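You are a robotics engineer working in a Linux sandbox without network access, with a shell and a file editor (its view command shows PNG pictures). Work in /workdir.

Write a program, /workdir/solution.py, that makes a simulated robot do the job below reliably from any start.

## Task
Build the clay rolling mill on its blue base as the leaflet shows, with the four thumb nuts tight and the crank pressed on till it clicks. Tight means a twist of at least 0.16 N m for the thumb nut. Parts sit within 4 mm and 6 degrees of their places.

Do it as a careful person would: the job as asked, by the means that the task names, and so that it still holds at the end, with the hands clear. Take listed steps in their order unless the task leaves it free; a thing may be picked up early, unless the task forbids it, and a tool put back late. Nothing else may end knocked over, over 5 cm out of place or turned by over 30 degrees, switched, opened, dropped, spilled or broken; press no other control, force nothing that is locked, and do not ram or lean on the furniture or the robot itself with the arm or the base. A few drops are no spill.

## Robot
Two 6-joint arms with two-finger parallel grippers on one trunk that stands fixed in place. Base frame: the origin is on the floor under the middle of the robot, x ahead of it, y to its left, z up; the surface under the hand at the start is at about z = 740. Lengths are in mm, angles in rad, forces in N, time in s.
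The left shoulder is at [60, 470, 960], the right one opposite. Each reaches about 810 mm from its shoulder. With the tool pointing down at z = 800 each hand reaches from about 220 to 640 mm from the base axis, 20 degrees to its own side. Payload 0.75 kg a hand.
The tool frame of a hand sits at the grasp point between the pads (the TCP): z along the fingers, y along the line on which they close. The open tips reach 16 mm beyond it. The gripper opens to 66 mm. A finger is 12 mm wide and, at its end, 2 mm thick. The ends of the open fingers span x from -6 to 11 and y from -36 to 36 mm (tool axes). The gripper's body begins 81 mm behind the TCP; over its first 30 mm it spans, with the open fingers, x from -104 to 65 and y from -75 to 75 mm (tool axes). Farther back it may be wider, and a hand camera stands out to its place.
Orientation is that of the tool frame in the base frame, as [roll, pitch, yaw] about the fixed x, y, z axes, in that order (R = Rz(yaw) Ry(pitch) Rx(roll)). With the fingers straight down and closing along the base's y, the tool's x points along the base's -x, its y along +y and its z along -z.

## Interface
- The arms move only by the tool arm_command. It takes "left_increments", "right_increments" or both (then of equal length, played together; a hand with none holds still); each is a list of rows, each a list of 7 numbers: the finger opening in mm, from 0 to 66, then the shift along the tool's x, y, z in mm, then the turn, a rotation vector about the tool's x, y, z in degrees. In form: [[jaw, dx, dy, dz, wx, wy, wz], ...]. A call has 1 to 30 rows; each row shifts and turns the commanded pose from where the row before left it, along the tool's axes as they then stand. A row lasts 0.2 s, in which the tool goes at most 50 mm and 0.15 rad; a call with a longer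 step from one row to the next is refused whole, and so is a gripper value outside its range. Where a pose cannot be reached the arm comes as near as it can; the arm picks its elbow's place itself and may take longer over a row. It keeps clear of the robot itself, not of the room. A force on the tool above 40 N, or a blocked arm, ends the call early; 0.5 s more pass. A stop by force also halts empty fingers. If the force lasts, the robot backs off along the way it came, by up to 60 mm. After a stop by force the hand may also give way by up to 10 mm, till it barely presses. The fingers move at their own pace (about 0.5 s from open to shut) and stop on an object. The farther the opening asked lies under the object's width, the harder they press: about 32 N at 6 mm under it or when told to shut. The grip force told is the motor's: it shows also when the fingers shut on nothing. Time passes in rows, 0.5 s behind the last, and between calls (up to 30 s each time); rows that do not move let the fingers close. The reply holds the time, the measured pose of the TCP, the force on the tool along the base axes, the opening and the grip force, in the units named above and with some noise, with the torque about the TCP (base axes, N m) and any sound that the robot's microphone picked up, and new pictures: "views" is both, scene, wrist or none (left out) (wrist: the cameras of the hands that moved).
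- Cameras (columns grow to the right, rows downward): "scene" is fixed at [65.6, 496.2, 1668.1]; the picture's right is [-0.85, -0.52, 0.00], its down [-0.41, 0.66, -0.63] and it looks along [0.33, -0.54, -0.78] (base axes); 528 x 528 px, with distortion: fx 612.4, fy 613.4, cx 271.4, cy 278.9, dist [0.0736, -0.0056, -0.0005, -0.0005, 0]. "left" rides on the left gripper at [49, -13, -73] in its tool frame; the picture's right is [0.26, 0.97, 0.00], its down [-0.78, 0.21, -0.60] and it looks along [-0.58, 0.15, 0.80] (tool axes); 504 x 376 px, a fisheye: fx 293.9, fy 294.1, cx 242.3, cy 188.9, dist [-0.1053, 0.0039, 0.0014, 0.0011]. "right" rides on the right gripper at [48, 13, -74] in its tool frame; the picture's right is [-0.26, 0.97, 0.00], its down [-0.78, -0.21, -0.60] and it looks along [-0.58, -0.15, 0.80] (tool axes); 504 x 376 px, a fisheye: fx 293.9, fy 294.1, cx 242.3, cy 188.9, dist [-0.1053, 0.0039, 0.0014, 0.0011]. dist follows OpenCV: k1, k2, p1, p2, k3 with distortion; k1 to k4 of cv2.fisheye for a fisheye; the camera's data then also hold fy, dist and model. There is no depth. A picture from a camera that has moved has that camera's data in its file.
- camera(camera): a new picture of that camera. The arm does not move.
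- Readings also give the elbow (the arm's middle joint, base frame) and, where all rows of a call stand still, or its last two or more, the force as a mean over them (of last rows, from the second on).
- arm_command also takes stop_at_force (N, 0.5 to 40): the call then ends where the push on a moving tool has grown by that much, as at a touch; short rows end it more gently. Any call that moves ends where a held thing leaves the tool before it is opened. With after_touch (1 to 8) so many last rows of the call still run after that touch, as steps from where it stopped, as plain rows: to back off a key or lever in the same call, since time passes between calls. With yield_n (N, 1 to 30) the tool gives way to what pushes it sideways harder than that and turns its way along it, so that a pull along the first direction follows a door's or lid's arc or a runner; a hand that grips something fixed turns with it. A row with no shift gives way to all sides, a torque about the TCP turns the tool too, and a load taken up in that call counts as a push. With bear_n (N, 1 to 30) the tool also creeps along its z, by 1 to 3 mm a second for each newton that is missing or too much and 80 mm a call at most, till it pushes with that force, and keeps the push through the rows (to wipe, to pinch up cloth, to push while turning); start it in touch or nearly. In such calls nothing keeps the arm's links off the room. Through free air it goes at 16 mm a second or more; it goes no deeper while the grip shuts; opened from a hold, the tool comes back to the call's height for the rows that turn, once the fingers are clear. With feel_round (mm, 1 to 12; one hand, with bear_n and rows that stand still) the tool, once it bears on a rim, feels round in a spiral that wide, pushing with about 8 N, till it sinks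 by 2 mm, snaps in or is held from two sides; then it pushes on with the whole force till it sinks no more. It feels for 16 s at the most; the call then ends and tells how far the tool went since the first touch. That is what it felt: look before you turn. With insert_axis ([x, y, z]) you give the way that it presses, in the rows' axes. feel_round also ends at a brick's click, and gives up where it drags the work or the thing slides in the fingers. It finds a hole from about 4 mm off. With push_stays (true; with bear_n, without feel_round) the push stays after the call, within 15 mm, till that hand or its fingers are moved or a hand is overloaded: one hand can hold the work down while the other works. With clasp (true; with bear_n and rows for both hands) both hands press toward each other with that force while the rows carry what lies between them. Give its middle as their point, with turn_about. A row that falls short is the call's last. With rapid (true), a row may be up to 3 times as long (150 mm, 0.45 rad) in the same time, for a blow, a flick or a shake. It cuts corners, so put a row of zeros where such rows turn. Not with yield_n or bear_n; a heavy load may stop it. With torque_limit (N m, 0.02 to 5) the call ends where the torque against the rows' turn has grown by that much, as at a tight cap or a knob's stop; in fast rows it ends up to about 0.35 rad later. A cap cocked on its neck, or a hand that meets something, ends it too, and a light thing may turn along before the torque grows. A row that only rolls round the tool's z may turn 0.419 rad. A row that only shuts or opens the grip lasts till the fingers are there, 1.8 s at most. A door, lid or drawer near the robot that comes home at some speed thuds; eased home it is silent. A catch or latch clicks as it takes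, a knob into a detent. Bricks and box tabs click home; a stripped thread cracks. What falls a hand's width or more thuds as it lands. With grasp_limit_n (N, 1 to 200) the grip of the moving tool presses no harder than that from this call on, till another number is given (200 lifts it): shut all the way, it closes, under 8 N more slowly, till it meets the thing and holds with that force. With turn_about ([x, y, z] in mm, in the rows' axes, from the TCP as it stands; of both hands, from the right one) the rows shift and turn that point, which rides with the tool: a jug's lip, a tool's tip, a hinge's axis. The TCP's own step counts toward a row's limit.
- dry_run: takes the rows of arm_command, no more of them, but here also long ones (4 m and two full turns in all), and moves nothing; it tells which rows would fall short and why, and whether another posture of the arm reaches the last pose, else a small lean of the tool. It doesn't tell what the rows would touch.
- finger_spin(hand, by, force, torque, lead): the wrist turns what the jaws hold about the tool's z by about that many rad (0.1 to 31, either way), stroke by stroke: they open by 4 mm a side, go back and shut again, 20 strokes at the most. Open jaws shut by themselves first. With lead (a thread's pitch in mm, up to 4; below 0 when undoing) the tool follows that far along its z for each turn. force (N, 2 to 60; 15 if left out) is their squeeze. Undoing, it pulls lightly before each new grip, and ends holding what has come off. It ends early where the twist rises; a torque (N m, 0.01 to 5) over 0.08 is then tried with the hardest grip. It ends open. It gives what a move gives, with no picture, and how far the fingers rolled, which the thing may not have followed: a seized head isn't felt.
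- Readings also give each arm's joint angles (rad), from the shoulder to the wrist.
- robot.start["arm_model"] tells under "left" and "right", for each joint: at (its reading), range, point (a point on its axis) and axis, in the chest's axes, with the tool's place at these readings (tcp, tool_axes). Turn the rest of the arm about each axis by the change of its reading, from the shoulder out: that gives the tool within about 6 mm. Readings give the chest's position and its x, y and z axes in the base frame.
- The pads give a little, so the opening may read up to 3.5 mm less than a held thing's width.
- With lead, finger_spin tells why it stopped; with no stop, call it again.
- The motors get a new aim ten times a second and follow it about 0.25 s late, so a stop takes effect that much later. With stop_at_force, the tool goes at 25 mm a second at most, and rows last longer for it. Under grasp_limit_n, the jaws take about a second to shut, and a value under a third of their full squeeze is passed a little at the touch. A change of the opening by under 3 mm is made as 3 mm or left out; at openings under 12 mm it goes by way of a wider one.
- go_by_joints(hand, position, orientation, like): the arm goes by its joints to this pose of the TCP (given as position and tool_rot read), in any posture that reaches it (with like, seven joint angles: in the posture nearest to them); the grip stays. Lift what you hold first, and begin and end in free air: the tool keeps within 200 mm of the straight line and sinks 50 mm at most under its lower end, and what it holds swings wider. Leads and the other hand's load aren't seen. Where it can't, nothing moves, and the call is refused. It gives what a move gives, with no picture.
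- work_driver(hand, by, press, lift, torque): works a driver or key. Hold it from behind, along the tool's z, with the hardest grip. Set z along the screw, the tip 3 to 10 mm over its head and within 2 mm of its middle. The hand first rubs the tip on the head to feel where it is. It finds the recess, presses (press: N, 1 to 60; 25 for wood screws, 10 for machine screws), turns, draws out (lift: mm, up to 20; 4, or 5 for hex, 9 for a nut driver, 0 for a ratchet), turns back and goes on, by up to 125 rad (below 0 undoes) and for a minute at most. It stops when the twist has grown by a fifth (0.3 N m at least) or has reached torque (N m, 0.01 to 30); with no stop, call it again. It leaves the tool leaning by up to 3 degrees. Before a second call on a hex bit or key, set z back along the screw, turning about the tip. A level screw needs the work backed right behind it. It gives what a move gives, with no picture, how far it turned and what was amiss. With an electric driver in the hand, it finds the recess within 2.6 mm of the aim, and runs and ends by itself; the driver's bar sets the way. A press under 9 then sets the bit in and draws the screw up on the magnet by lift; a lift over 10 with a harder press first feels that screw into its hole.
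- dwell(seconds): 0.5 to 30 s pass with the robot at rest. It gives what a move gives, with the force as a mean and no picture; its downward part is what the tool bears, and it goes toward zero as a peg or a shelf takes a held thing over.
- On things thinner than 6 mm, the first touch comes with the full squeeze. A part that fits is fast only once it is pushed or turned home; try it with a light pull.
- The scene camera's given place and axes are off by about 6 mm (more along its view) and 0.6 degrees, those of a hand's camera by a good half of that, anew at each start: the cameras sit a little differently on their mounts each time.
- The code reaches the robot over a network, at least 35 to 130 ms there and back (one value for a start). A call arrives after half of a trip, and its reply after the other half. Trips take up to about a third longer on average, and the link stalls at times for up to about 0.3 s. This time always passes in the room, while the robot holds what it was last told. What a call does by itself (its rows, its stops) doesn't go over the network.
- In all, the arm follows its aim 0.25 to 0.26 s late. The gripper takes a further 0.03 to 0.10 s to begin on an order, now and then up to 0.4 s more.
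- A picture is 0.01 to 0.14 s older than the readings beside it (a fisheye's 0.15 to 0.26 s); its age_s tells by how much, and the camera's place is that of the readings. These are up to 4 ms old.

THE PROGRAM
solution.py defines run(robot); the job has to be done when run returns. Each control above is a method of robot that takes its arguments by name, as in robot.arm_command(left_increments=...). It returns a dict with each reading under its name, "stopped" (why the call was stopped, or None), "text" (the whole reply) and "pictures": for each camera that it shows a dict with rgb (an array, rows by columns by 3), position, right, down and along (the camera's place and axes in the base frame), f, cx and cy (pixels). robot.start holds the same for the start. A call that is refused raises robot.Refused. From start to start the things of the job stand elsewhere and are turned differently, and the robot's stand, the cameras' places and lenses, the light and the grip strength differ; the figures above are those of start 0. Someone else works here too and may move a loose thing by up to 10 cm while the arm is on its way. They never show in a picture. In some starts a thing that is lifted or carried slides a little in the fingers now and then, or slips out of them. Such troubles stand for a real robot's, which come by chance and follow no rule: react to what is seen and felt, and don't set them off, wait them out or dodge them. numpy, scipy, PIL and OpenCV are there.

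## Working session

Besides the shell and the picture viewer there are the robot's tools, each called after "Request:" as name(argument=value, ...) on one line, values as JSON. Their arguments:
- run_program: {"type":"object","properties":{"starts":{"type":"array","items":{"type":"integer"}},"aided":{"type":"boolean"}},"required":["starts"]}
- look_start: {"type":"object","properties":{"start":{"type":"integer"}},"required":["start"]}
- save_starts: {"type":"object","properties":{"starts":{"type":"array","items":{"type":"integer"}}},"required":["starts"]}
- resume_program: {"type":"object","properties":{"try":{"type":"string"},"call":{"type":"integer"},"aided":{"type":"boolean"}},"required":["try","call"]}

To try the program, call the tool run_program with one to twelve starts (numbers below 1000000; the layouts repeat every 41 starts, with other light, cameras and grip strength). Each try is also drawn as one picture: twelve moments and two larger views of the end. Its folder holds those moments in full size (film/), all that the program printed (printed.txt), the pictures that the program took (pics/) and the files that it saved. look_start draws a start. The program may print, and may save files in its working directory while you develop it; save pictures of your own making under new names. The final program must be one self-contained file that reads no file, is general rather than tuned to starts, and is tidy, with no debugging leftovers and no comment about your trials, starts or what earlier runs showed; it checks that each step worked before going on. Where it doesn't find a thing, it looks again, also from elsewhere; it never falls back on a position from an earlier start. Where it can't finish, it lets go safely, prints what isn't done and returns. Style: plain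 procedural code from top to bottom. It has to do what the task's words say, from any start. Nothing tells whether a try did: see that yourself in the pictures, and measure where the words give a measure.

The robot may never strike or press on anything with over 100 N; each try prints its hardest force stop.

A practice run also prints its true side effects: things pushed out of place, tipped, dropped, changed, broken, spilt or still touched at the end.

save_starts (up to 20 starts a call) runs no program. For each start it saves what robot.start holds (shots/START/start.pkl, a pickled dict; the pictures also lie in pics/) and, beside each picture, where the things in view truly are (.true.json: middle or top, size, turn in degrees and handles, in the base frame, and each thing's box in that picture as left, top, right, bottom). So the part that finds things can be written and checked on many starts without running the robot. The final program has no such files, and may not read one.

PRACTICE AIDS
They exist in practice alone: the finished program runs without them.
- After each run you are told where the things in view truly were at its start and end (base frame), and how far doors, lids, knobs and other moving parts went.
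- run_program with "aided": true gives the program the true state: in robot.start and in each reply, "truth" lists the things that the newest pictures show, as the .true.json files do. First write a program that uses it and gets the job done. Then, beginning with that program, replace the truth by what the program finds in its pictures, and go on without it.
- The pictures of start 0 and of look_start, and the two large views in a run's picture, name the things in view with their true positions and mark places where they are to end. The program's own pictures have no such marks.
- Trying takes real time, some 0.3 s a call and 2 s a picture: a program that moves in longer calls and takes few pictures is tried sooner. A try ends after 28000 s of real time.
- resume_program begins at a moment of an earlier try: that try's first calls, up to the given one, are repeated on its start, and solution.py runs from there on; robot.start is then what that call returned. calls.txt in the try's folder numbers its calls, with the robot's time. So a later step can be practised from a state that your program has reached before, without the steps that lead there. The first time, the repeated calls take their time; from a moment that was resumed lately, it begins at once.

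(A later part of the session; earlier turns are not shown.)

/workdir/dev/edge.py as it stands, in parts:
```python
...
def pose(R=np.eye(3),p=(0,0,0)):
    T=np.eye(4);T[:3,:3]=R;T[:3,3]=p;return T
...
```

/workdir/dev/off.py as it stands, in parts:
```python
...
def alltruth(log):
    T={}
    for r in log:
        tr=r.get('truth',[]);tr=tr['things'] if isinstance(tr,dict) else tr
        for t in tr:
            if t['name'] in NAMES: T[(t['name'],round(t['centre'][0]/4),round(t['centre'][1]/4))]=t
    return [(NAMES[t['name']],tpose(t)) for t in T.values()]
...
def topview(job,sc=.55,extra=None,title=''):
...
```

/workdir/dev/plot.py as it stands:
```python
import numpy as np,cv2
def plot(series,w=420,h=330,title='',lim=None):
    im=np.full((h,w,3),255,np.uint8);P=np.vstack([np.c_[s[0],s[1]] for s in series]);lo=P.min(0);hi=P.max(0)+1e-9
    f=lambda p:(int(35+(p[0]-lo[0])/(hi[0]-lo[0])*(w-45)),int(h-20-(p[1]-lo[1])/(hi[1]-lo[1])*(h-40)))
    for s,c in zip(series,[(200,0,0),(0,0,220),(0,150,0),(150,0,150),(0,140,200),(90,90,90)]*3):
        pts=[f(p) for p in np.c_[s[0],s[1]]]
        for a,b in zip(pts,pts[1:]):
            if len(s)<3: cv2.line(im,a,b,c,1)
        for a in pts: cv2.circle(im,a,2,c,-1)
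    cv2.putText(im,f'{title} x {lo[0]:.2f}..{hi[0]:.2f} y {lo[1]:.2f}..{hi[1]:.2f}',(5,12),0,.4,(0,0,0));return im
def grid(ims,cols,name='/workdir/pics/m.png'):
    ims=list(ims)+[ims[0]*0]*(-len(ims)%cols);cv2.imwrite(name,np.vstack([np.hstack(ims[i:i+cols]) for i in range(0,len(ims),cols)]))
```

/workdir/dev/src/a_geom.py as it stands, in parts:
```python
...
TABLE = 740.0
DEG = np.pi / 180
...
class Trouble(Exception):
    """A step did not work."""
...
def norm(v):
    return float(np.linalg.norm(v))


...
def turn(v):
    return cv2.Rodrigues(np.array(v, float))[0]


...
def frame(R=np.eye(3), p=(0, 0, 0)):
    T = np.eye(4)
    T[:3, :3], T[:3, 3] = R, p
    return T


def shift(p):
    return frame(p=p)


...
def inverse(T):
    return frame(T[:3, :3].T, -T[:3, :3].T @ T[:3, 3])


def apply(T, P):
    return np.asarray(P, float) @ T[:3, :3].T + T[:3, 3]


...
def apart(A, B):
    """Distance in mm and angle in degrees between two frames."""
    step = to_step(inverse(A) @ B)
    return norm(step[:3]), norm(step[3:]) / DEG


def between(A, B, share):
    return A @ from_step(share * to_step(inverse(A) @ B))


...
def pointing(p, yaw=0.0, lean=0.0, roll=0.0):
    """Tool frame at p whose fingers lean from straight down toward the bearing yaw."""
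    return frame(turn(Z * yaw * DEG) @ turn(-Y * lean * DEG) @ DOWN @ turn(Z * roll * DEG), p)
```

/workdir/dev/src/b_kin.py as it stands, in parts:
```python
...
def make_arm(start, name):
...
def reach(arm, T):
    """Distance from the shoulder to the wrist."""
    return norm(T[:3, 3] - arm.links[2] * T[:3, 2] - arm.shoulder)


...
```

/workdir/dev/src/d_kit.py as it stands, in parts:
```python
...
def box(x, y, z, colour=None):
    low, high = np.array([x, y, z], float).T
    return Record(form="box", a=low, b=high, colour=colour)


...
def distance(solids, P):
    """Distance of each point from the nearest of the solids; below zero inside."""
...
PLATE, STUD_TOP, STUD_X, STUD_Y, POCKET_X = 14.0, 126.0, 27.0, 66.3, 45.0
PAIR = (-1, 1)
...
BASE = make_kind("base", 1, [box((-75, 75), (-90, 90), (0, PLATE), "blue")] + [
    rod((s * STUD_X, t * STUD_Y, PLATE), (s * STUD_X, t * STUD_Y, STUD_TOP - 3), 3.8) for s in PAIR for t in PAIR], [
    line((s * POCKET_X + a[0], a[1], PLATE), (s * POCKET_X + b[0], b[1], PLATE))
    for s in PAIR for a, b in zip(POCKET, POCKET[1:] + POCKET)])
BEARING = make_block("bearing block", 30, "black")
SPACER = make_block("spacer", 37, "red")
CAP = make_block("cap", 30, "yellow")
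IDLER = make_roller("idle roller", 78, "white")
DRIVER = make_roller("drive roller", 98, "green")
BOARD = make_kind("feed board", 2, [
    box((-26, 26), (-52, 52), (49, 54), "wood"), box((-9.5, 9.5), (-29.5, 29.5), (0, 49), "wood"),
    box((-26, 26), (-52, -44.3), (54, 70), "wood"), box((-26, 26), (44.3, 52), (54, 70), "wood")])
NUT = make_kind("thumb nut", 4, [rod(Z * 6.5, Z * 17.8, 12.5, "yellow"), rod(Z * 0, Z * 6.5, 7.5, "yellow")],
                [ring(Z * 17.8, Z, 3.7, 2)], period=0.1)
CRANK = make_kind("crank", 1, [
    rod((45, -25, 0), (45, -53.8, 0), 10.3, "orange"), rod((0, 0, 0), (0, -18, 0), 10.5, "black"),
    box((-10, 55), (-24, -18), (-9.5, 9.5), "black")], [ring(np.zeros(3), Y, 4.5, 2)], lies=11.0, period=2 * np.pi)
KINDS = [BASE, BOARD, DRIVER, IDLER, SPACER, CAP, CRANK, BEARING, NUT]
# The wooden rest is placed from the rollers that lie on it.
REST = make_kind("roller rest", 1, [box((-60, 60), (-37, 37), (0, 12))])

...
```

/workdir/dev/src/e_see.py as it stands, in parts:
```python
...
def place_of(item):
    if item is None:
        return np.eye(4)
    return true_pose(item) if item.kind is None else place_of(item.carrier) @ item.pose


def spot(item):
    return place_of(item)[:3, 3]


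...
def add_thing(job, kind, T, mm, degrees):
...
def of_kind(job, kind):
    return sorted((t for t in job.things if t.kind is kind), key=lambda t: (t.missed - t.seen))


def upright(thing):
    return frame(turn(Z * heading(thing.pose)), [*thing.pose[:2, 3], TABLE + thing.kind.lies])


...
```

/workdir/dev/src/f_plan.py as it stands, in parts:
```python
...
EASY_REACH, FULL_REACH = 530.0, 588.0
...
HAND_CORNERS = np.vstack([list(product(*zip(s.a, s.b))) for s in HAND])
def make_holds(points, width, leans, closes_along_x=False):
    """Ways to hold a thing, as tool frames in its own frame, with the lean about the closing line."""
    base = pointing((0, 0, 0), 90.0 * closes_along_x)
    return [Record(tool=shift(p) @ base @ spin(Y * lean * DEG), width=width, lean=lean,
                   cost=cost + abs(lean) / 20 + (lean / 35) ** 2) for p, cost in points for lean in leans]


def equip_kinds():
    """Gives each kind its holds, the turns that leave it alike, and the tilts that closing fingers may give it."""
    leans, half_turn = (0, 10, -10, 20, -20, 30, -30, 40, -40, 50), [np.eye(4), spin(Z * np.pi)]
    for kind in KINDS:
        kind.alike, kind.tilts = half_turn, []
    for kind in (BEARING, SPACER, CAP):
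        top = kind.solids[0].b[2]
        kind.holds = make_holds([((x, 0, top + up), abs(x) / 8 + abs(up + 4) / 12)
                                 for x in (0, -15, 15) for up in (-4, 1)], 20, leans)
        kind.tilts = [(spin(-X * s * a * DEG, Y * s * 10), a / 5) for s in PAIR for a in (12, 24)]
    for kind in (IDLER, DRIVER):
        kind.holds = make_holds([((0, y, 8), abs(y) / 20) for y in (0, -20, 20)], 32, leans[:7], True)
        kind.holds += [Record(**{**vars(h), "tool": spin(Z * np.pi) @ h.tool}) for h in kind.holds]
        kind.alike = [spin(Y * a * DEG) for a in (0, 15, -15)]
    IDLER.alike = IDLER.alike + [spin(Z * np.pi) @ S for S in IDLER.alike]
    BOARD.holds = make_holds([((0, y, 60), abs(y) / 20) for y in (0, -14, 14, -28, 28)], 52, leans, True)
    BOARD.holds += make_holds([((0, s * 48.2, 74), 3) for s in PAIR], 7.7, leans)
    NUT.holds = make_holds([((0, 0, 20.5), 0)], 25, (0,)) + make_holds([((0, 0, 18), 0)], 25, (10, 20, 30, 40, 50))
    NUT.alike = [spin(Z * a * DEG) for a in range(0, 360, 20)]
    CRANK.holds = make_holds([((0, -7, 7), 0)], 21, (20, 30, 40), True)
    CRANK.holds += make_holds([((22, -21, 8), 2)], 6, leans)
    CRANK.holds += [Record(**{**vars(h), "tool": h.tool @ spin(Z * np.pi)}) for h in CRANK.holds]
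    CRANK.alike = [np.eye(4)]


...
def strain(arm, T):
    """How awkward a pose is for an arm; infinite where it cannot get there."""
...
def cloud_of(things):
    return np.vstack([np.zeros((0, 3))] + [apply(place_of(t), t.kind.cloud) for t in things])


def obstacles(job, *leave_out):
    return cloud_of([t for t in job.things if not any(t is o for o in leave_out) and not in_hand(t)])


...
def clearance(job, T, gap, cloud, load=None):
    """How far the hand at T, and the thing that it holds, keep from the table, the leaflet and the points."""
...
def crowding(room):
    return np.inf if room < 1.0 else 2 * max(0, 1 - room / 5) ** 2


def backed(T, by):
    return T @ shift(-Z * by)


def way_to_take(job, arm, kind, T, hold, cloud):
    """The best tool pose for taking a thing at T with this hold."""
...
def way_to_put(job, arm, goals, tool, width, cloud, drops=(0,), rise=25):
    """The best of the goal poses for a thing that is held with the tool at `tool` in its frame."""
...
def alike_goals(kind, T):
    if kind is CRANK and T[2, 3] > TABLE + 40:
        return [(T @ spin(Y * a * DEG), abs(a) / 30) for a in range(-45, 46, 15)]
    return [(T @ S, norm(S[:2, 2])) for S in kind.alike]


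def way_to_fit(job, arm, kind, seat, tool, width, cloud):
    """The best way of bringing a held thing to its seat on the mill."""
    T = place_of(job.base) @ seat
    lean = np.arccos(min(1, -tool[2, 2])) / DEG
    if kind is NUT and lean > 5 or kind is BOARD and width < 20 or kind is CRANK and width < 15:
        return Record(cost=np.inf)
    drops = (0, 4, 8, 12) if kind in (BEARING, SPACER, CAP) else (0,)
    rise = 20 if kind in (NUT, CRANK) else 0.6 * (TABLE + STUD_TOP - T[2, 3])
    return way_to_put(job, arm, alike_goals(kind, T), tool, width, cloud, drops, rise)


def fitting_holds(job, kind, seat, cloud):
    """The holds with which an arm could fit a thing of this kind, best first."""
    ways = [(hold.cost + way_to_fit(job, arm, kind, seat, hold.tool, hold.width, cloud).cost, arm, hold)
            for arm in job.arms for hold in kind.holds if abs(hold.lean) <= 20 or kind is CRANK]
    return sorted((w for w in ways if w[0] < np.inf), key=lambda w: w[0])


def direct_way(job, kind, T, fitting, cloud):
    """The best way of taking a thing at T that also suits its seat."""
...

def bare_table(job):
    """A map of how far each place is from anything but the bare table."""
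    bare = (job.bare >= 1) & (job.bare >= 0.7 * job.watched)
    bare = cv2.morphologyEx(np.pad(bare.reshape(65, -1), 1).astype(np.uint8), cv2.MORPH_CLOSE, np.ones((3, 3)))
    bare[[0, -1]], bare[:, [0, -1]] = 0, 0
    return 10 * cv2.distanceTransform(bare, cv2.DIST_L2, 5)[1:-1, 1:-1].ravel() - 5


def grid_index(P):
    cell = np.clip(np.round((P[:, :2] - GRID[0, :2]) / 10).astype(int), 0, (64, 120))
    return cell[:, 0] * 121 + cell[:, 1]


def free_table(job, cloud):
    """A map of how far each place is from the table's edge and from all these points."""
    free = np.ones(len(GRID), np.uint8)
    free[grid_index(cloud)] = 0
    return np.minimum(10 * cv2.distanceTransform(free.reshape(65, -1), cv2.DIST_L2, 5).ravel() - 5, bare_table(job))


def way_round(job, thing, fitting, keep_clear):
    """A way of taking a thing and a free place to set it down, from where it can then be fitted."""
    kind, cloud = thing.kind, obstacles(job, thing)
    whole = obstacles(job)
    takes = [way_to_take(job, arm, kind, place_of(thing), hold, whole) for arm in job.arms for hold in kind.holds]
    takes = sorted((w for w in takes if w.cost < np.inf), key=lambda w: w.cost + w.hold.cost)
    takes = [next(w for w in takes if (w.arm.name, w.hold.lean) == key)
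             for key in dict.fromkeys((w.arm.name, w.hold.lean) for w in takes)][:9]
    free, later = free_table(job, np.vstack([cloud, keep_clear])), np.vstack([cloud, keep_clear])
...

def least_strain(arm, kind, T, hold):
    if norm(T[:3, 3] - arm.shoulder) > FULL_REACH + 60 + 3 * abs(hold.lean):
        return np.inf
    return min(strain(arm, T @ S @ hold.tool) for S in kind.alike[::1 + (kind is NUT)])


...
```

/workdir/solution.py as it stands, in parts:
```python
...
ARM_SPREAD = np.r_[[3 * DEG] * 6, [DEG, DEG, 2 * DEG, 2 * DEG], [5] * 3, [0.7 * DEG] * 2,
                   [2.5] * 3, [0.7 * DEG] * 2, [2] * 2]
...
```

View /workdir/pics/m.png

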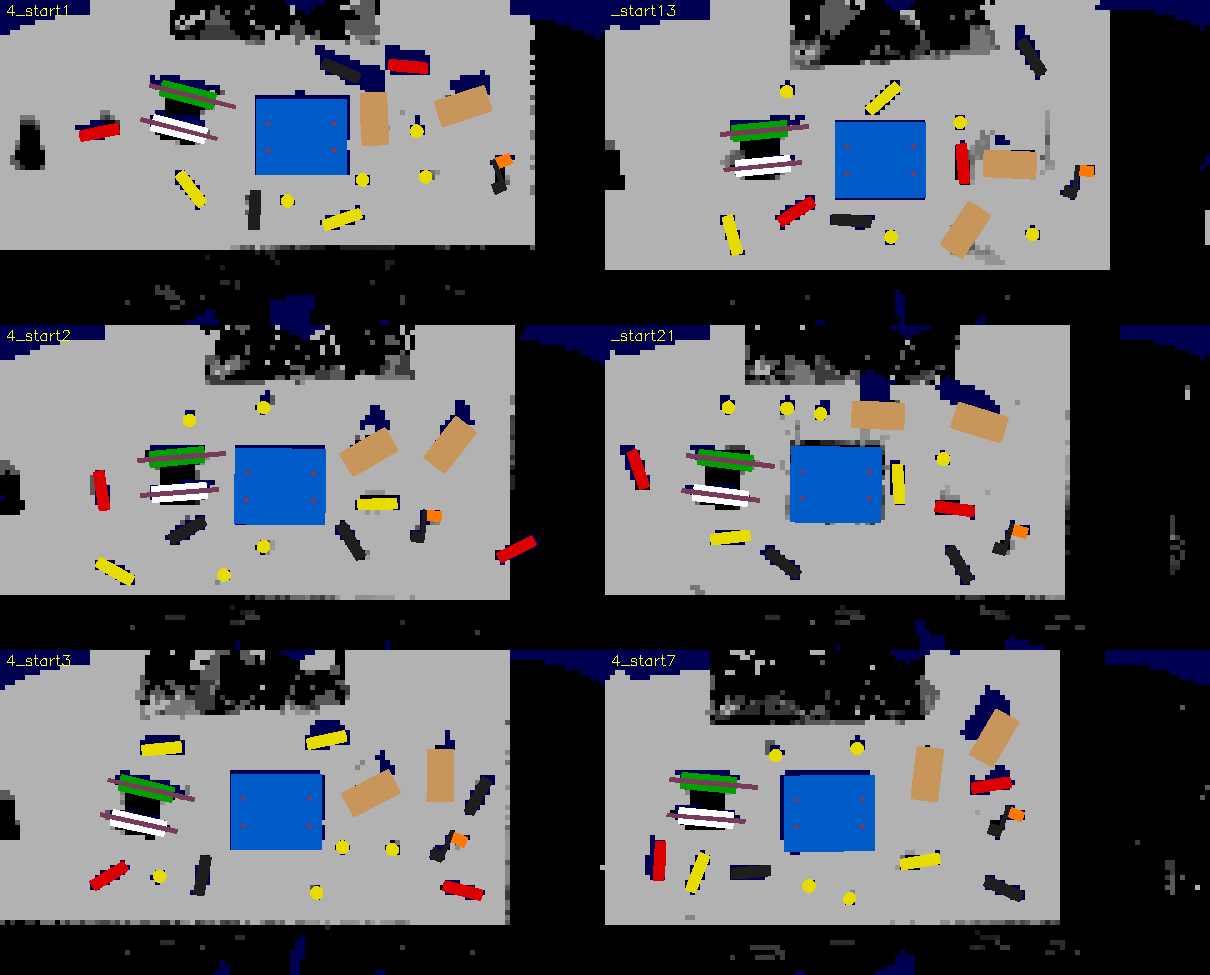

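View /workdir/pics/m2.png

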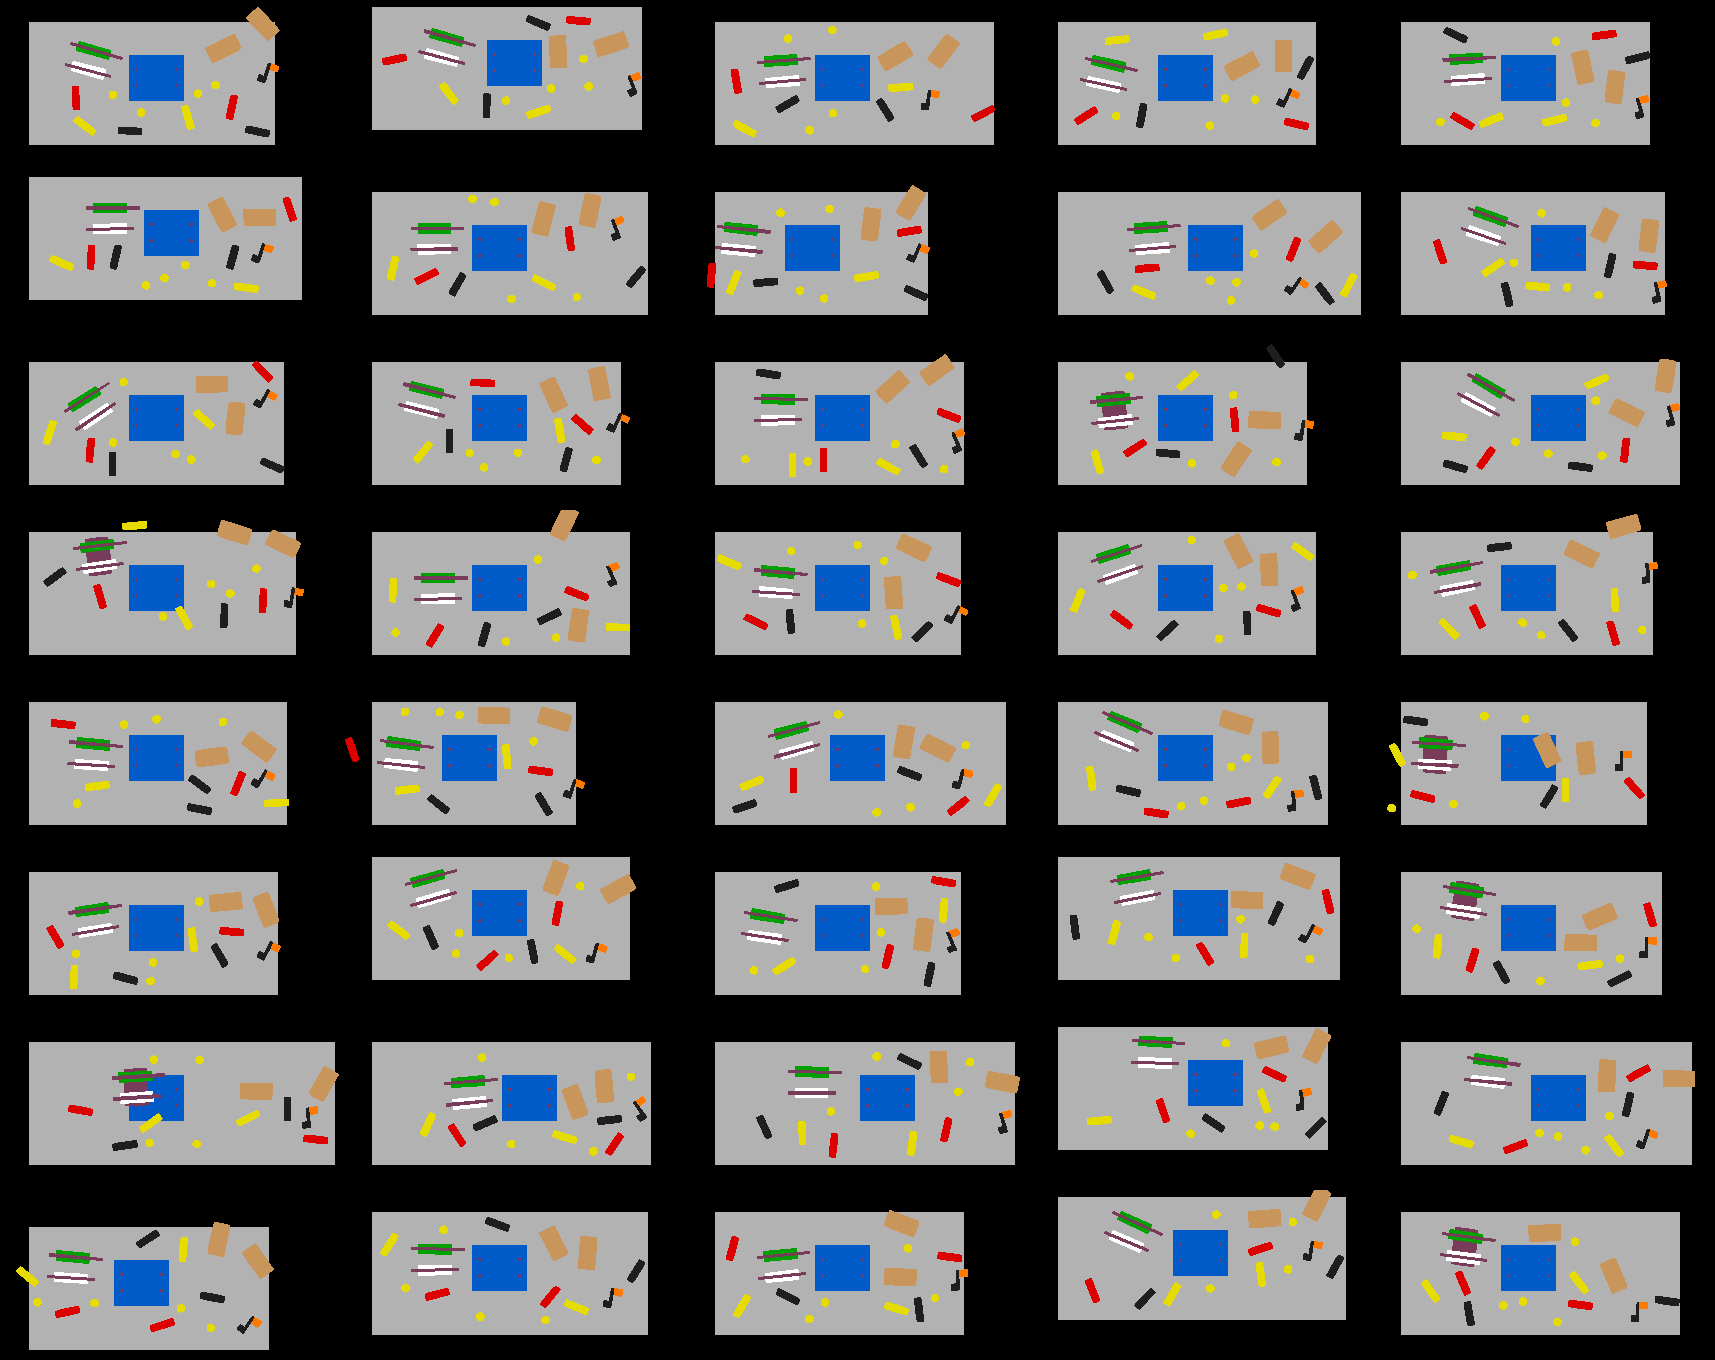

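```bash
cd /workdir/dev; python3 - <<'E'
s=open('src/d_kit.py').read()
s=s.replace('[box((-60, 60), (-37, 37), (0, 12))]','[box((-57, 57), (-37, 37), (0, 12))]')
open('src/d_kit.py','w').write(s)
s=open('src/f_plan.py').read()
s=s.replace('''    BOARD.holds = make_holds([((0, y, 60), abs(y) / 20) for y in (0, -14, 14, -28, 28)], 52, leans, True)''',
'''    BOARD.holds = make_holds([((0, y, 64), abs(y) / 20) for y in (0, -14, 14, -28, 28)], 52, leans, True)''')
s=s.replace("(10, 20, 30, 40, 50))\n    NUT.alike","(10, 20, 30, 38, 46))\n    NUT.alike")
i=s.index('def bare_table');j=s.index('def grid_index')
s=s[:i]+'''def find_bounds(job):
    """The table's near edge and the foot of the leaflet, from the map of the bare table."""
    x, y = (GRID[:, :2] - spot(job.base)[:2]).T
    rows = np.unique(GRID[:, 0])
    bare = np.array([job.bare[m].sum() / max(1, job.watched[m].sum()) for m in (
        (GRID[:, 0] == row) & (np.abs(y) < 170) for row in rows)]) > 0.6
    behind = rows[~bare & (rows > spot(job.base)[0] + 130)]
    job.edge = rows[bare].min() - 5
    job.leaflet = behind.min(initial=rows[-1]) - 5, spot(job.base)[1]


def bare_table(job):
    """A map of how far each place is from anything but the bare table."""
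    bare = (job.bare >= 1) & (job.bare >= 0.6 * job.watched)
    bare = cv2.morphologyEx(np.pad(bare.reshape(65, -1), 1).astype(np.uint8), cv2.MORPH_CLOSE, np.ones((3, 3)))
    bare[[0, -1]], bare[:, [0, -1]] = 0, 0
    return 10 * cv2.distanceTransform(bare, cv2.DIST_L2, 5)[1:-1, 1:-1].ravel() - 5


'''+s[j:]
i=s.index('def way_round');j=s.index('def least_strain')
s=s[:i]+'''def ways_to_take(job, thing, arms):
    """The best way of taking a thing for each arm and each lean."""
    cloud = obstacles(job)
    ways = [way_to_take(job, arm, thing.kind, place_of(thing), hold, cloud) for arm in arms for hold in thing.kind.holds]
    best = {}
    for way in sorted((w for w in ways if w.cost < np.inf), key=lambda w: w.cost + w.hold.cost):
        best.setdefault((way.arm.name, way.hold.lean), way)
    return list(best.values())


def way_round(job, thing, takes, onward, keep_clear, later):
    """One of the takes and a free place for the thing, where one of the onward holds can take it among `later`."""
    kind, cloud = thing.kind, obstacles(job, thing)
    free, options = free_table(job, np.vstack([cloud, keep_clear])), []
    places = (free > 22) & (np.round(GRID[:, :2] / 10) % 2 == 0).all(1) & (np.abs(GRID[:, 1]) < 470)
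    for p, yaw in product(GRID[places], np.arange(0, kind.period, 30 * DEG)):
        T = frame(turn(Z * yaw), p + Z * (16 if kind in (IDLER, DRIVER) else kind.lies))
        room = free[grid_index(apply(T, kind.cloud[::9]))].min()
        second = min(c + least_strain(arm, kind, T, hold) for c, arm, hold in onward[:4]) if room >= 14 else np.inf
        if second < np.inf:
            extra = 3 * max(0, 1 - room / 35) + norm(p - spot(thing)) / 300
            options += [(w.cost + w.hold.cost + least_strain(w.arm, kind, T, w.hold) + second + extra, extra, w, T)
                        for w in takes[:8]]
    best = Record(cost=np.inf)
    for bound, extra, way, T in sorted(options, key=lambda o: o[0])[:400]:
        if bound >= best.cost - 0.5:
            break
        put = way_to_put(job, way.arm, alike_goals(kind, T), way.hold.tool, way.hold.width + 4, cloud)
        if put.cost < np.inf:
            cost = way.cost + way.hold.cost + put.cost + extra + direct_way(job, kind, T, onward[:6], later).cost
            best = Record(cost=cost, take=way, goal=T) if cost < best.cost else best
    return best


'''+s[j:]
open('src/f_plan.py','w').write(s)
E
cat > src/g_order.py <<'E'


# ---------------------------------------------------------------- planning the build

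def make_seat(kind, p, entry):
    """entry: how far above its seat a part first meets what guides it there."""
    return Record(kind=kind, pose=shift(p), entry=entry, part=None)


def make_seats():
    """The parts' places on the base, in the order of the leaflet."""
    def blocks(kind, z):
        return [make_seat(kind, (0, s * STUD_Y, z), STUD_TOP - z) for s in (1, -1)]

    return [*blocks(BEARING, PLATE), make_seat(IDLER, (0, 0, 44), 16),
            *(make_seat(BOARD, (s * POCKET_X, 0, 6), 8) for s in (1, -1)),
            *blocks(SPACER, 44), make_seat(DRIVER, (0, 0, 81), 16), *blocks(CAP, 81),
            *(make_seat(NUT, (t * STUD_X, s * STUD_Y, 111), 15) for s in (1, -1) for t in (1, -1)),
            make_seat(CRANK, (0, -82, 81), 16)]


def loose(job, kind):
    """The parts of a kind that still lie on the table, from left to right."""
    wanted = sum(seat.kind is kind and seat.part is None for seat in job.seats)
    return sorted([t for t in of_kind(job, kind) if t.carrier is None][:wanted], key=lambda t: -spot(t)[1])


def pairs(job):
    """Each empty seat with the loose part that is meant for it."""
    waiting = {kind.name: loose(job, kind) for kind in KINDS}
    return [(seat, waiting[seat.kind.name].pop(0)) for seat in job.seats if seat.part is None and waiting[seat.kind.name]]


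def mill_cloud(job, T, seat):
    """The mill on a base at T, as it stands when a seat's turn comes."""
    earlier = job.seats[:[s is seat for s in job.seats].index(True)]
    return apply(T, np.vstack([BASE.cloud] + [apply(s.pose, s.kind.cloud) for s in earlier]))


def swept(route):
    """Points of the table that the base's plate passes over."""
    plate = np.array(list(product(np.linspace(-75, 75, 17), np.linspace(-90, 90, 19), [0])))
    return np.vstack([apply(between(A, B, share), plate)
                      for A, B in zip(route, route[1:]) for share in np.linspace(0, 1, 9)])


def awkwardness(job, T):
    """How far the arms have to stretch to the studs and pockets of a base at T."""
    tools = [pointing(apply(T, (s * STUD_X, t * STUD_Y, STUD_TOP + 30))) for s in PAIR for t in PAIR]
    tools.append(pointing(apply(T, (POCKET_X - 25, 0, 80))))
    return sum((max(0, min(reach(arm, tool) for arm in job.arms) - EASY_REACH) / 28) ** 2 for tool in tools)


def route_for_base(job):
    """Poses through which the base can slide to where the arms reach all of it easily."""
    here = upright(job.base)
    fixed = cloud_of([t for t in job.things if t.kind in (REST, IDLER, DRIVER)])
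    least = min(12, distance(BASE.solids[:1], apply(inverse(here), fixed * [1, 1, 0] + Z * TABLE)).min() - 1)
    goals = [shift((x, y, TABLE)) for x in np.arange(max(job.edge + 82, 335), here[0, 3], 10) for y in range(-60, 61, 10)]
    for goal in sorted(goals, key=lambda T: awkwardness(job, T) + apart(here, T)[0] / 80):
        for route in ([here, goal], [here, shift((goal[0, 3], here[1, 3], TABLE)), goal]):
            if all(distance(BASE.solids[:1], apply(inverse(between(A, B, share)), fixed * [1, 1, 0] + Z * TABLE)).min()
                   > least for A, B in zip(route, route[1:]) for share in np.linspace(0, 1, 12)):
                return route
    raise Trouble("there is no room to draw the base within reach")


def stud_hold(job, arm, route):
    """The best pose of the tool, in the base's frame, for drawing it by the near stud on the arm's side."""
    others, best = obstacles(job, job.base), (np.inf, None)
    for height, yaw, lean in product((55, 70, 85), (30, 45, 60, 75), (15, 22, 29, 36, 43)):
        tool = pointing((-STUD_X, arm.side * STUD_Y, height), -arm.side * yaw, lean)
        cost = max(strain(arm, T @ tool) for T in route) + height / 20
        if cost < best[0] and (arm.side * apply(tool, HAND_CORNERS)[:, 1]).min() > 12:
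            room = min(clearance(job, backed(T @ tool, by), 26, np.vstack([others, apply(T, BASE.cloud)]))
                       for T in (route[0], between(*route[:2], 0.5), *route[1:]) for by in (0, 20, 40))
            if cost + crowding(room - 2) < best[0]:
                best = cost + crowding(room - 2), tool
    return best[1]


def holds_of(arm, kind):
    return sorted(((hold.cost, arm, hold) for hold in kind.holds), key=lambda h: h[0])


def next_move(job, seat, thing, site, keep_clear):
    """Where to set a part down so that it can be fitted to a mill at `site`; else a step toward that."""
    mill = mill_cloud(job, site, seat)
    fitting = fitting_holds(job, seat, site, mill)
    if not fitting:
        raise Trouble(f"no hand reaches the place of the {seat.kind.name}")
    later, fitter = np.vstack([obstacles(job, thing, job.base), mill]), fitting[0][1]
    takes = ways_to_take(job, thing, job.arms)
    way = way_round(job, thing, takes, fitting, keep_clear, later)
    if way.cost == np.inf and not any(w.arm is fitter for w in takes):
        way = way_round(job, thing, takes, holds_of(fitter, thing.kind), GRID[:0], obstacles(job, thing))
    return way


def next_clearing(job, route):
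    """The next part to be moved before the base is drawn along its route, and the way of doing it."""
    lane, site, stuck = swept(route), route[-1], []
    covered = free_table(job, lane, edges=False)
    for seat, thing in sorted(pairs(job), key=lambda pair: abs(spot(pair[1])[1] - site[1, 3]) + spot(pair[1])[0]):
        if thing.kind in (IDLER, DRIVER):
            continue
        in_lane = covered[grid_index(apply(place_of(thing), thing.kind.cloud))].min() < 10
        if not in_lane:
            mill = mill_cloud(job, site, seat)
            fitter = fitting_holds(job, seat, site, mill)[0][1]
            cloud = np.vstack([obstacles(job, job.base), mill])
            if direct_way(job, thing.kind, place_of(thing), holds_of(fitter, thing.kind), cloud).cost < np.inf:
                continue
        way = next_move(job, seat, thing, site, lane)
        if way.cost < np.inf:
            return thing, way
        if in_lane:
            stuck.append(thing.kind.name)
    if stuck:
        raise Trouble(f"the {stuck[0]} cannot be moved out of the base's way")
    return None, None
E
python3 - <<'E'
s=open('src/f_plan.py').read()
s=s.replace('''def way_to_fit(job, arm, kind, seat, tool, width, cloud):
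    """The best way of bringing a held thing to its seat on the mill."""
    T = place_of(job.base) @ seat
''','''def way_to_fit(job, arm, seat, site, tool, width, cloud):
    """The best way of bringing a held thing to its seat on a mill at `site`."""
    kind, T = seat.kind, site @ seat.pose
''')
s=s.replace('''def fitting_holds(job, kind, seat, cloud):
    """The holds with which an arm could fit a thing of this kind, best first."""
    ways = [(hold.cost + way_to_fit(job, arm, kind, seat, hold.tool, hold.width, cloud).cost, arm, hold)
            for arm in job.arms for hold in kind.holds if abs(hold.lean) <= 20 or kind is CRANK]''','''def fitting_holds(job, seat, site, cloud):
    """The holds with which an arm could bring a part to this seat, best first."""
    ways = [(hold.cost + way_to_fit(job, arm, seat, site, hold.tool, hold.width, cloud).cost, arm, hold)
            for arm in job.arms for hold in seat.kind.holds if abs(hold.lean) <= 20 or seat.kind is CRANK]''')
s=s.replace('''def free_table(job, cloud):
    """A map of how far each place is from the table's edge and from all these points."""
    free = np.ones(len(GRID), np.uint8)
    free[grid_index(cloud)] = 0
    return np.minimum(10 * cv2.distanceTransform(free.reshape(65, -1), cv2.DIST_L2, 5).ravel() - 5, bare_table(job))''','''def free_table(job, cloud, edges=True):
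    """A map of how far each place is from all these points and from the edges of the bare table."""
    free = np.ones(len(GRID), np.uint8)
    free[grid_index(cloud)] = 0
    room = 10 * cv2.distanceTransform(free.reshape(65, -1), cv2.DIST_L2, 5).ravel() - 5
    return np.minimum(room, bare_table(job)) if edges else room''')
open('src/f_plan.py','w').write(s)
E
cat > t8.py <<'E'
from off import *
from plot import grid
import os
FIX={15:(520,-50),24:(470,150),30:(470,-100)}
def truthjob(s):
    st=pickle.load(open(f'/workdir/shots/{s}/start.pkl','rb'))
    job=Record(arms=[make_arm(st,h) for h in('left','right')],things=[],count=0,doubt=np.diag(np.tile(ARM_SPREAD,2)**2),looks=0,robot=None,seats=make_seats())
    for k,T in alltruth([dict(truth=json.load(open(f'/workdir/shots/{s}/pics/000_{c}.true.json'))) for c in('scene','left','right')]): add_thing(job,k,T,1,1)
    if not of_kind(job,BASE): add_thing(job,BASE,shift([*FIX[s],740]),1,1)
    job.base=of_kind(job,BASE)[0];b=spot(job.base);job.leaflet=(b[0]+185,b[1]);job.edge=b[0]-225;job.base.pose=shift(b)
    if not of_kind(job,REST): d,i=of_kind(job,DRIVER)[0],of_kind(job,IDLER)[0];add_thing(job,REST,frame(d.pose[:3,:3],(spot(d)+spot(i))/2-22*Z),1,1)
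    ymin=min(spot(t)[1] for t in job.things)-30
    job.watched=np.ones(len(GRID));job.bare=1.*((GRID[:,0]>b[0]-225)&(GRID[:,0]<b[0]+185)&(GRID[:,1]>ymin)&(GRID[:,1]<480))
    for t in job.things: job.bare[grid_index(cloud_of([t]))]=0
    return job
def moved(job,t,T):
    if t.kind not in(IDLER,DRIVER): job.bare[grid_index(cloud_of([t]))]=1
    t.pose=T
def desc(w): return f'{w.arm.name[0]}{w.hold.lean}'+('T' if abs(w.tool[2,1])>.1 else '')
def sim(s):
    job=truthjob(s);out=[];t0=time.time();ims=[topview(job,.3,title=str(s))]
    try:
        route=route_for_base(job);out.append(f'{route[0][:2,3].round()}->{route[-1][:2,3].round()}{"L"*(len(route)-2)} a{awkwardness(job,route[-1]):.1f}')
        for _ in range(20):
            t,w=next_clearing(job,route)
            if t is None: break
            out.append(f'{t.kind.name[:3]}:{desc(w.take)}');moved(job,t,w.goal)
        h=[stud_hold(job,a,route) for a in job.arms];out.append('|'+''.join('NOHOLD' if x is None else '' for x in h))
        moved(job,job.base,route[-1]);ims.append(topview(job,.3))
        for seat in job.seats:
            for _ in range(4):
                t=next(p for q,p in pairs(job) if q is seat);site=place_of(job.base);cl=obstacles(job,t)
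                f=fitting_holds(job,seat,site,cl);w=direct_way(job,t.kind,place_of(t),f,cl)
                if w.cost>9:
                    r=next_move(job,seat,t,site,GRID[:0])
                    if r.cost<1e9 and (w.cost>1e9 or _==0 and r.cost<w.cost-2): out.append(f'({t.kind.name[:3]}:{desc(r.take)})');moved(job,t,r.goal);continue
                if w.cost>1e9: raise Trouble(f'NO WAY {t.kind.name} {spot(t).round()} fits {len(f)}')
                if w.cost>7: out.append(f'{t.kind.name[:3]}={desc(w)}c{w.cost:.0f}')
                moved(job,t,seat.pose);t.carrier=job.base;seat.part=t;break
    except Trouble as e: out.append('TROUBLE '+str(e))
    print(s,round(time.time()-t0),' '.join(out),flush=True);return ims[-1]
if __name__=='__main__':
    from multiprocessing import Pool
    S=[int(a) for a in sys.argv[1:]] or range(40)
    with Pool(2) as p: ims=p.map(sim,S,1)
    grid([i[20:-5,10:-10] for i in ims],min(5,len(ims)))
E
export OMP_NUM_THREADS=1 OPENBLAS_NUM_THREADS=1; time python3 t8.py 0 1 2 3
```

```text
0 65 [470.  50.]->[335.  20.] a0.2 bea:l0 cap:r0 thu:l0 thu:r0 fee:r-10 fee:r0 fee:r0 fee:r0 fee:r0 fee:r0 fee:r0 fee:r0 fee:r0 fee:r0 fee:r0 fee:r0 fee:r0 fee:r0 fee:r0 fee:r0 | TROUBLE no hand reaches the place of the crankmultiprocessing.pool.RemoteTraceback: 
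"""
Traceback (most recent call last):
  File "/workdir/dev/t8.py", line 25, in sim
    t,w=next_clearing(job,route)
        ~~~~~~~~~~~~~^^^^^^^^^^^
  File "<string>", line 1335, in next_clearing
IndexError: list index out of range
"""

The above exception was the direct cause of the following exception:

Traceback (most recent call last):
  File "/workdir/dev/t8.py", line 45, in <module>
    with Pool(2) as p: ims=p.map(sim,S,1)
                           ~~~~~^^^^^^^^^
IndexError: list index out of range

real	1m5.370s
user	1m19.136s
sys	0m0.052s
```

```bash
cd /workdir/dev; sed -i 's/base @ spin(Y \* lean \* DEG)/base @ spin(-Y * lean * DEG)/' src/f_plan.py; export OMP_NUM_THREADS=1 OPENBLAS_NUM_THREADS=1; cat > t9.py <<'E'
from t8 import *
job=truthjob(0);site=shift([350,0,740])
for seat in job.seats:
    t0=time.time();f=fitting_holds(job,seat,site,mill_cloud(job,site,seat))
    print(seat.kind.name,seat.pose[:3,3],round(time.time()-t0,2),[(round(c,1),a.name[0],h.lean,h.tool[:3,3].round().tolist()) for c,a,h in f[:4]],len(f))
E
python3 t9.py | sed 's/np.float64//g'
```

```text
bearing block [ 0.  66.3 14. ] 0.31 [((2.2), 'l', 10, [0.0, 0.0, 31.0]), ((2.2), 'l', -10, [0.0, 0.0, 31.0]), ((2.2), 'l', 0, [0.0, 0.0, 31.0]), ((2.4), 'l', 10, [0.0, 0.0, 26.0])] 32
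bearing block [  0.  -66.3  14. ] 0.33 [((2.2), 'r', 10, [0.0, 0.0, 31.0]), ((2.2), 'r', -10, [0.0, 0.0, 31.0]), ((2.2), 'r', 0, [0.0, 0.0, 31.0]), ((2.4), 'r', 10, [0.0, 0.0, 26.0])] 32
idle roller [ 0.  0. 44.] 0.6 [((1.2), 'r', -10, [0.0, 0.0, 8.0]), ((1.2), 'r', -10, [0.0, 0.0, 8.0]), ((1.2), 'l', -10, [0.0, 0.0, 8.0]), ((1.2), 'l', -10, [0.0, 0.0, 8.0])] 20
feed board [45.  0.  6.] 0.1 [((3.1), 'r', -20, [0.0, 0.0, 64.0]), ((3.1), 'l', -20, [0.0, 0.0, 64.0]), ((3.6), 'r', -20, [0.0, 14.0, 64.0]), ((3.6), 'l', -20, [0.0, 14.0, 64.0])] 6
feed board [-45.   0.   6.] 0.22 [((3.1), 'r', -20, [0.0, 0.0, 64.0]), ((3.1), 'l', -20, [0.0, 0.0, 64.0]), ((3.7), 'r', -20, [0.0, 14.0, 64.0]), ((3.7), 'l', -20, [0.0, 14.0, 64.0])] 6
spacer [ 0.  66.3 44. ] 0.5 [((0.7), 'l', 0, [0.0, 0.0, 38.0]), ((0.8), 'l', 0, [0.0, 0.0, 33.0]), ((1.2), 'l', -10, [0.0, 0.0, 38.0]), ((1.3), 'l', 10, [0.0, 0.0, 38.0])] 24
spacer [  0.  -66.3  44. ] 0.51 [((0.7), 'r', 0, [0.0, 0.0, 38.0]), ((0.8), 'r', 0, [0.0, 0.0, 33.0]), ((1.2), 'r', -10, [0.0, 0.0, 38.0]), ((1.3), 'r', 10, [0.0, 0.0, 38.0])] 24
drive roller [ 0.  0. 81.] 0.28 [((0.4), 'r', 0, [0.0, 0.0, 8.0]), ((0.4), 'l', 0, [0.0, 0.0, 8.0]), ((0.7), 'r', 10, [0.0, 0.0, 8.0]), ((0.7), 'l', 10, [0.0, 0.0, 8.0])] 52
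cap [ 0.  66.3 81. ] 0.26 [((1.7), 'l', 0, [0.0, 0.0, 31.0]), ((1.7), 'l', 0, [0.0, 0.0, 26.0]), ((2.2), 'l', -10, [0.0, 0.0, 31.0]), ((2.3), 'l', 10, [0.0, 0.0, 31.0])] 34
cap [  0.  -66.3  81. ] 0.28 [((1.7), 'r', 0, [0.0, 0.0, 31.0]), ((1.7), 'r', 0, [0.0, 0.0, 26.0]), ((2.2), 'r', -10, [0.0, 0.0, 31.0]), ((2.3), 'r', 10, [0.0, 0.0, 31.0])] 34
thumb nut [ 27.   66.3 111. ] 0.01 [((0.2), 'l', 0, [0.0, 0.0, 20.0])] 1
thumb nut [-27.   66.3 111. ] 0.01 [((0.2), 'l', 0, [0.0, 0.0, 20.0])] 1
thumb nut [ 27.  -66.3 111. ] 0.01 [((0.2), 'r', 0, [0.0, 0.0, 20.0])] 1
thumb nut [-27.  -66.3 111. ] 0.01 [((0.2), 'r', 0, [0.0, 0.0, 20.0])] 1
crank [  0. -82.  81.] 0.08 [((2.0), 'r', 20, [0.0, -7.0, 7.0]), ((2.8), 'r', 30, [0.0, -7.0, 7.0]), ((4.9), 'r', 40, [0.0, -7.0, 7.0])] 3
```

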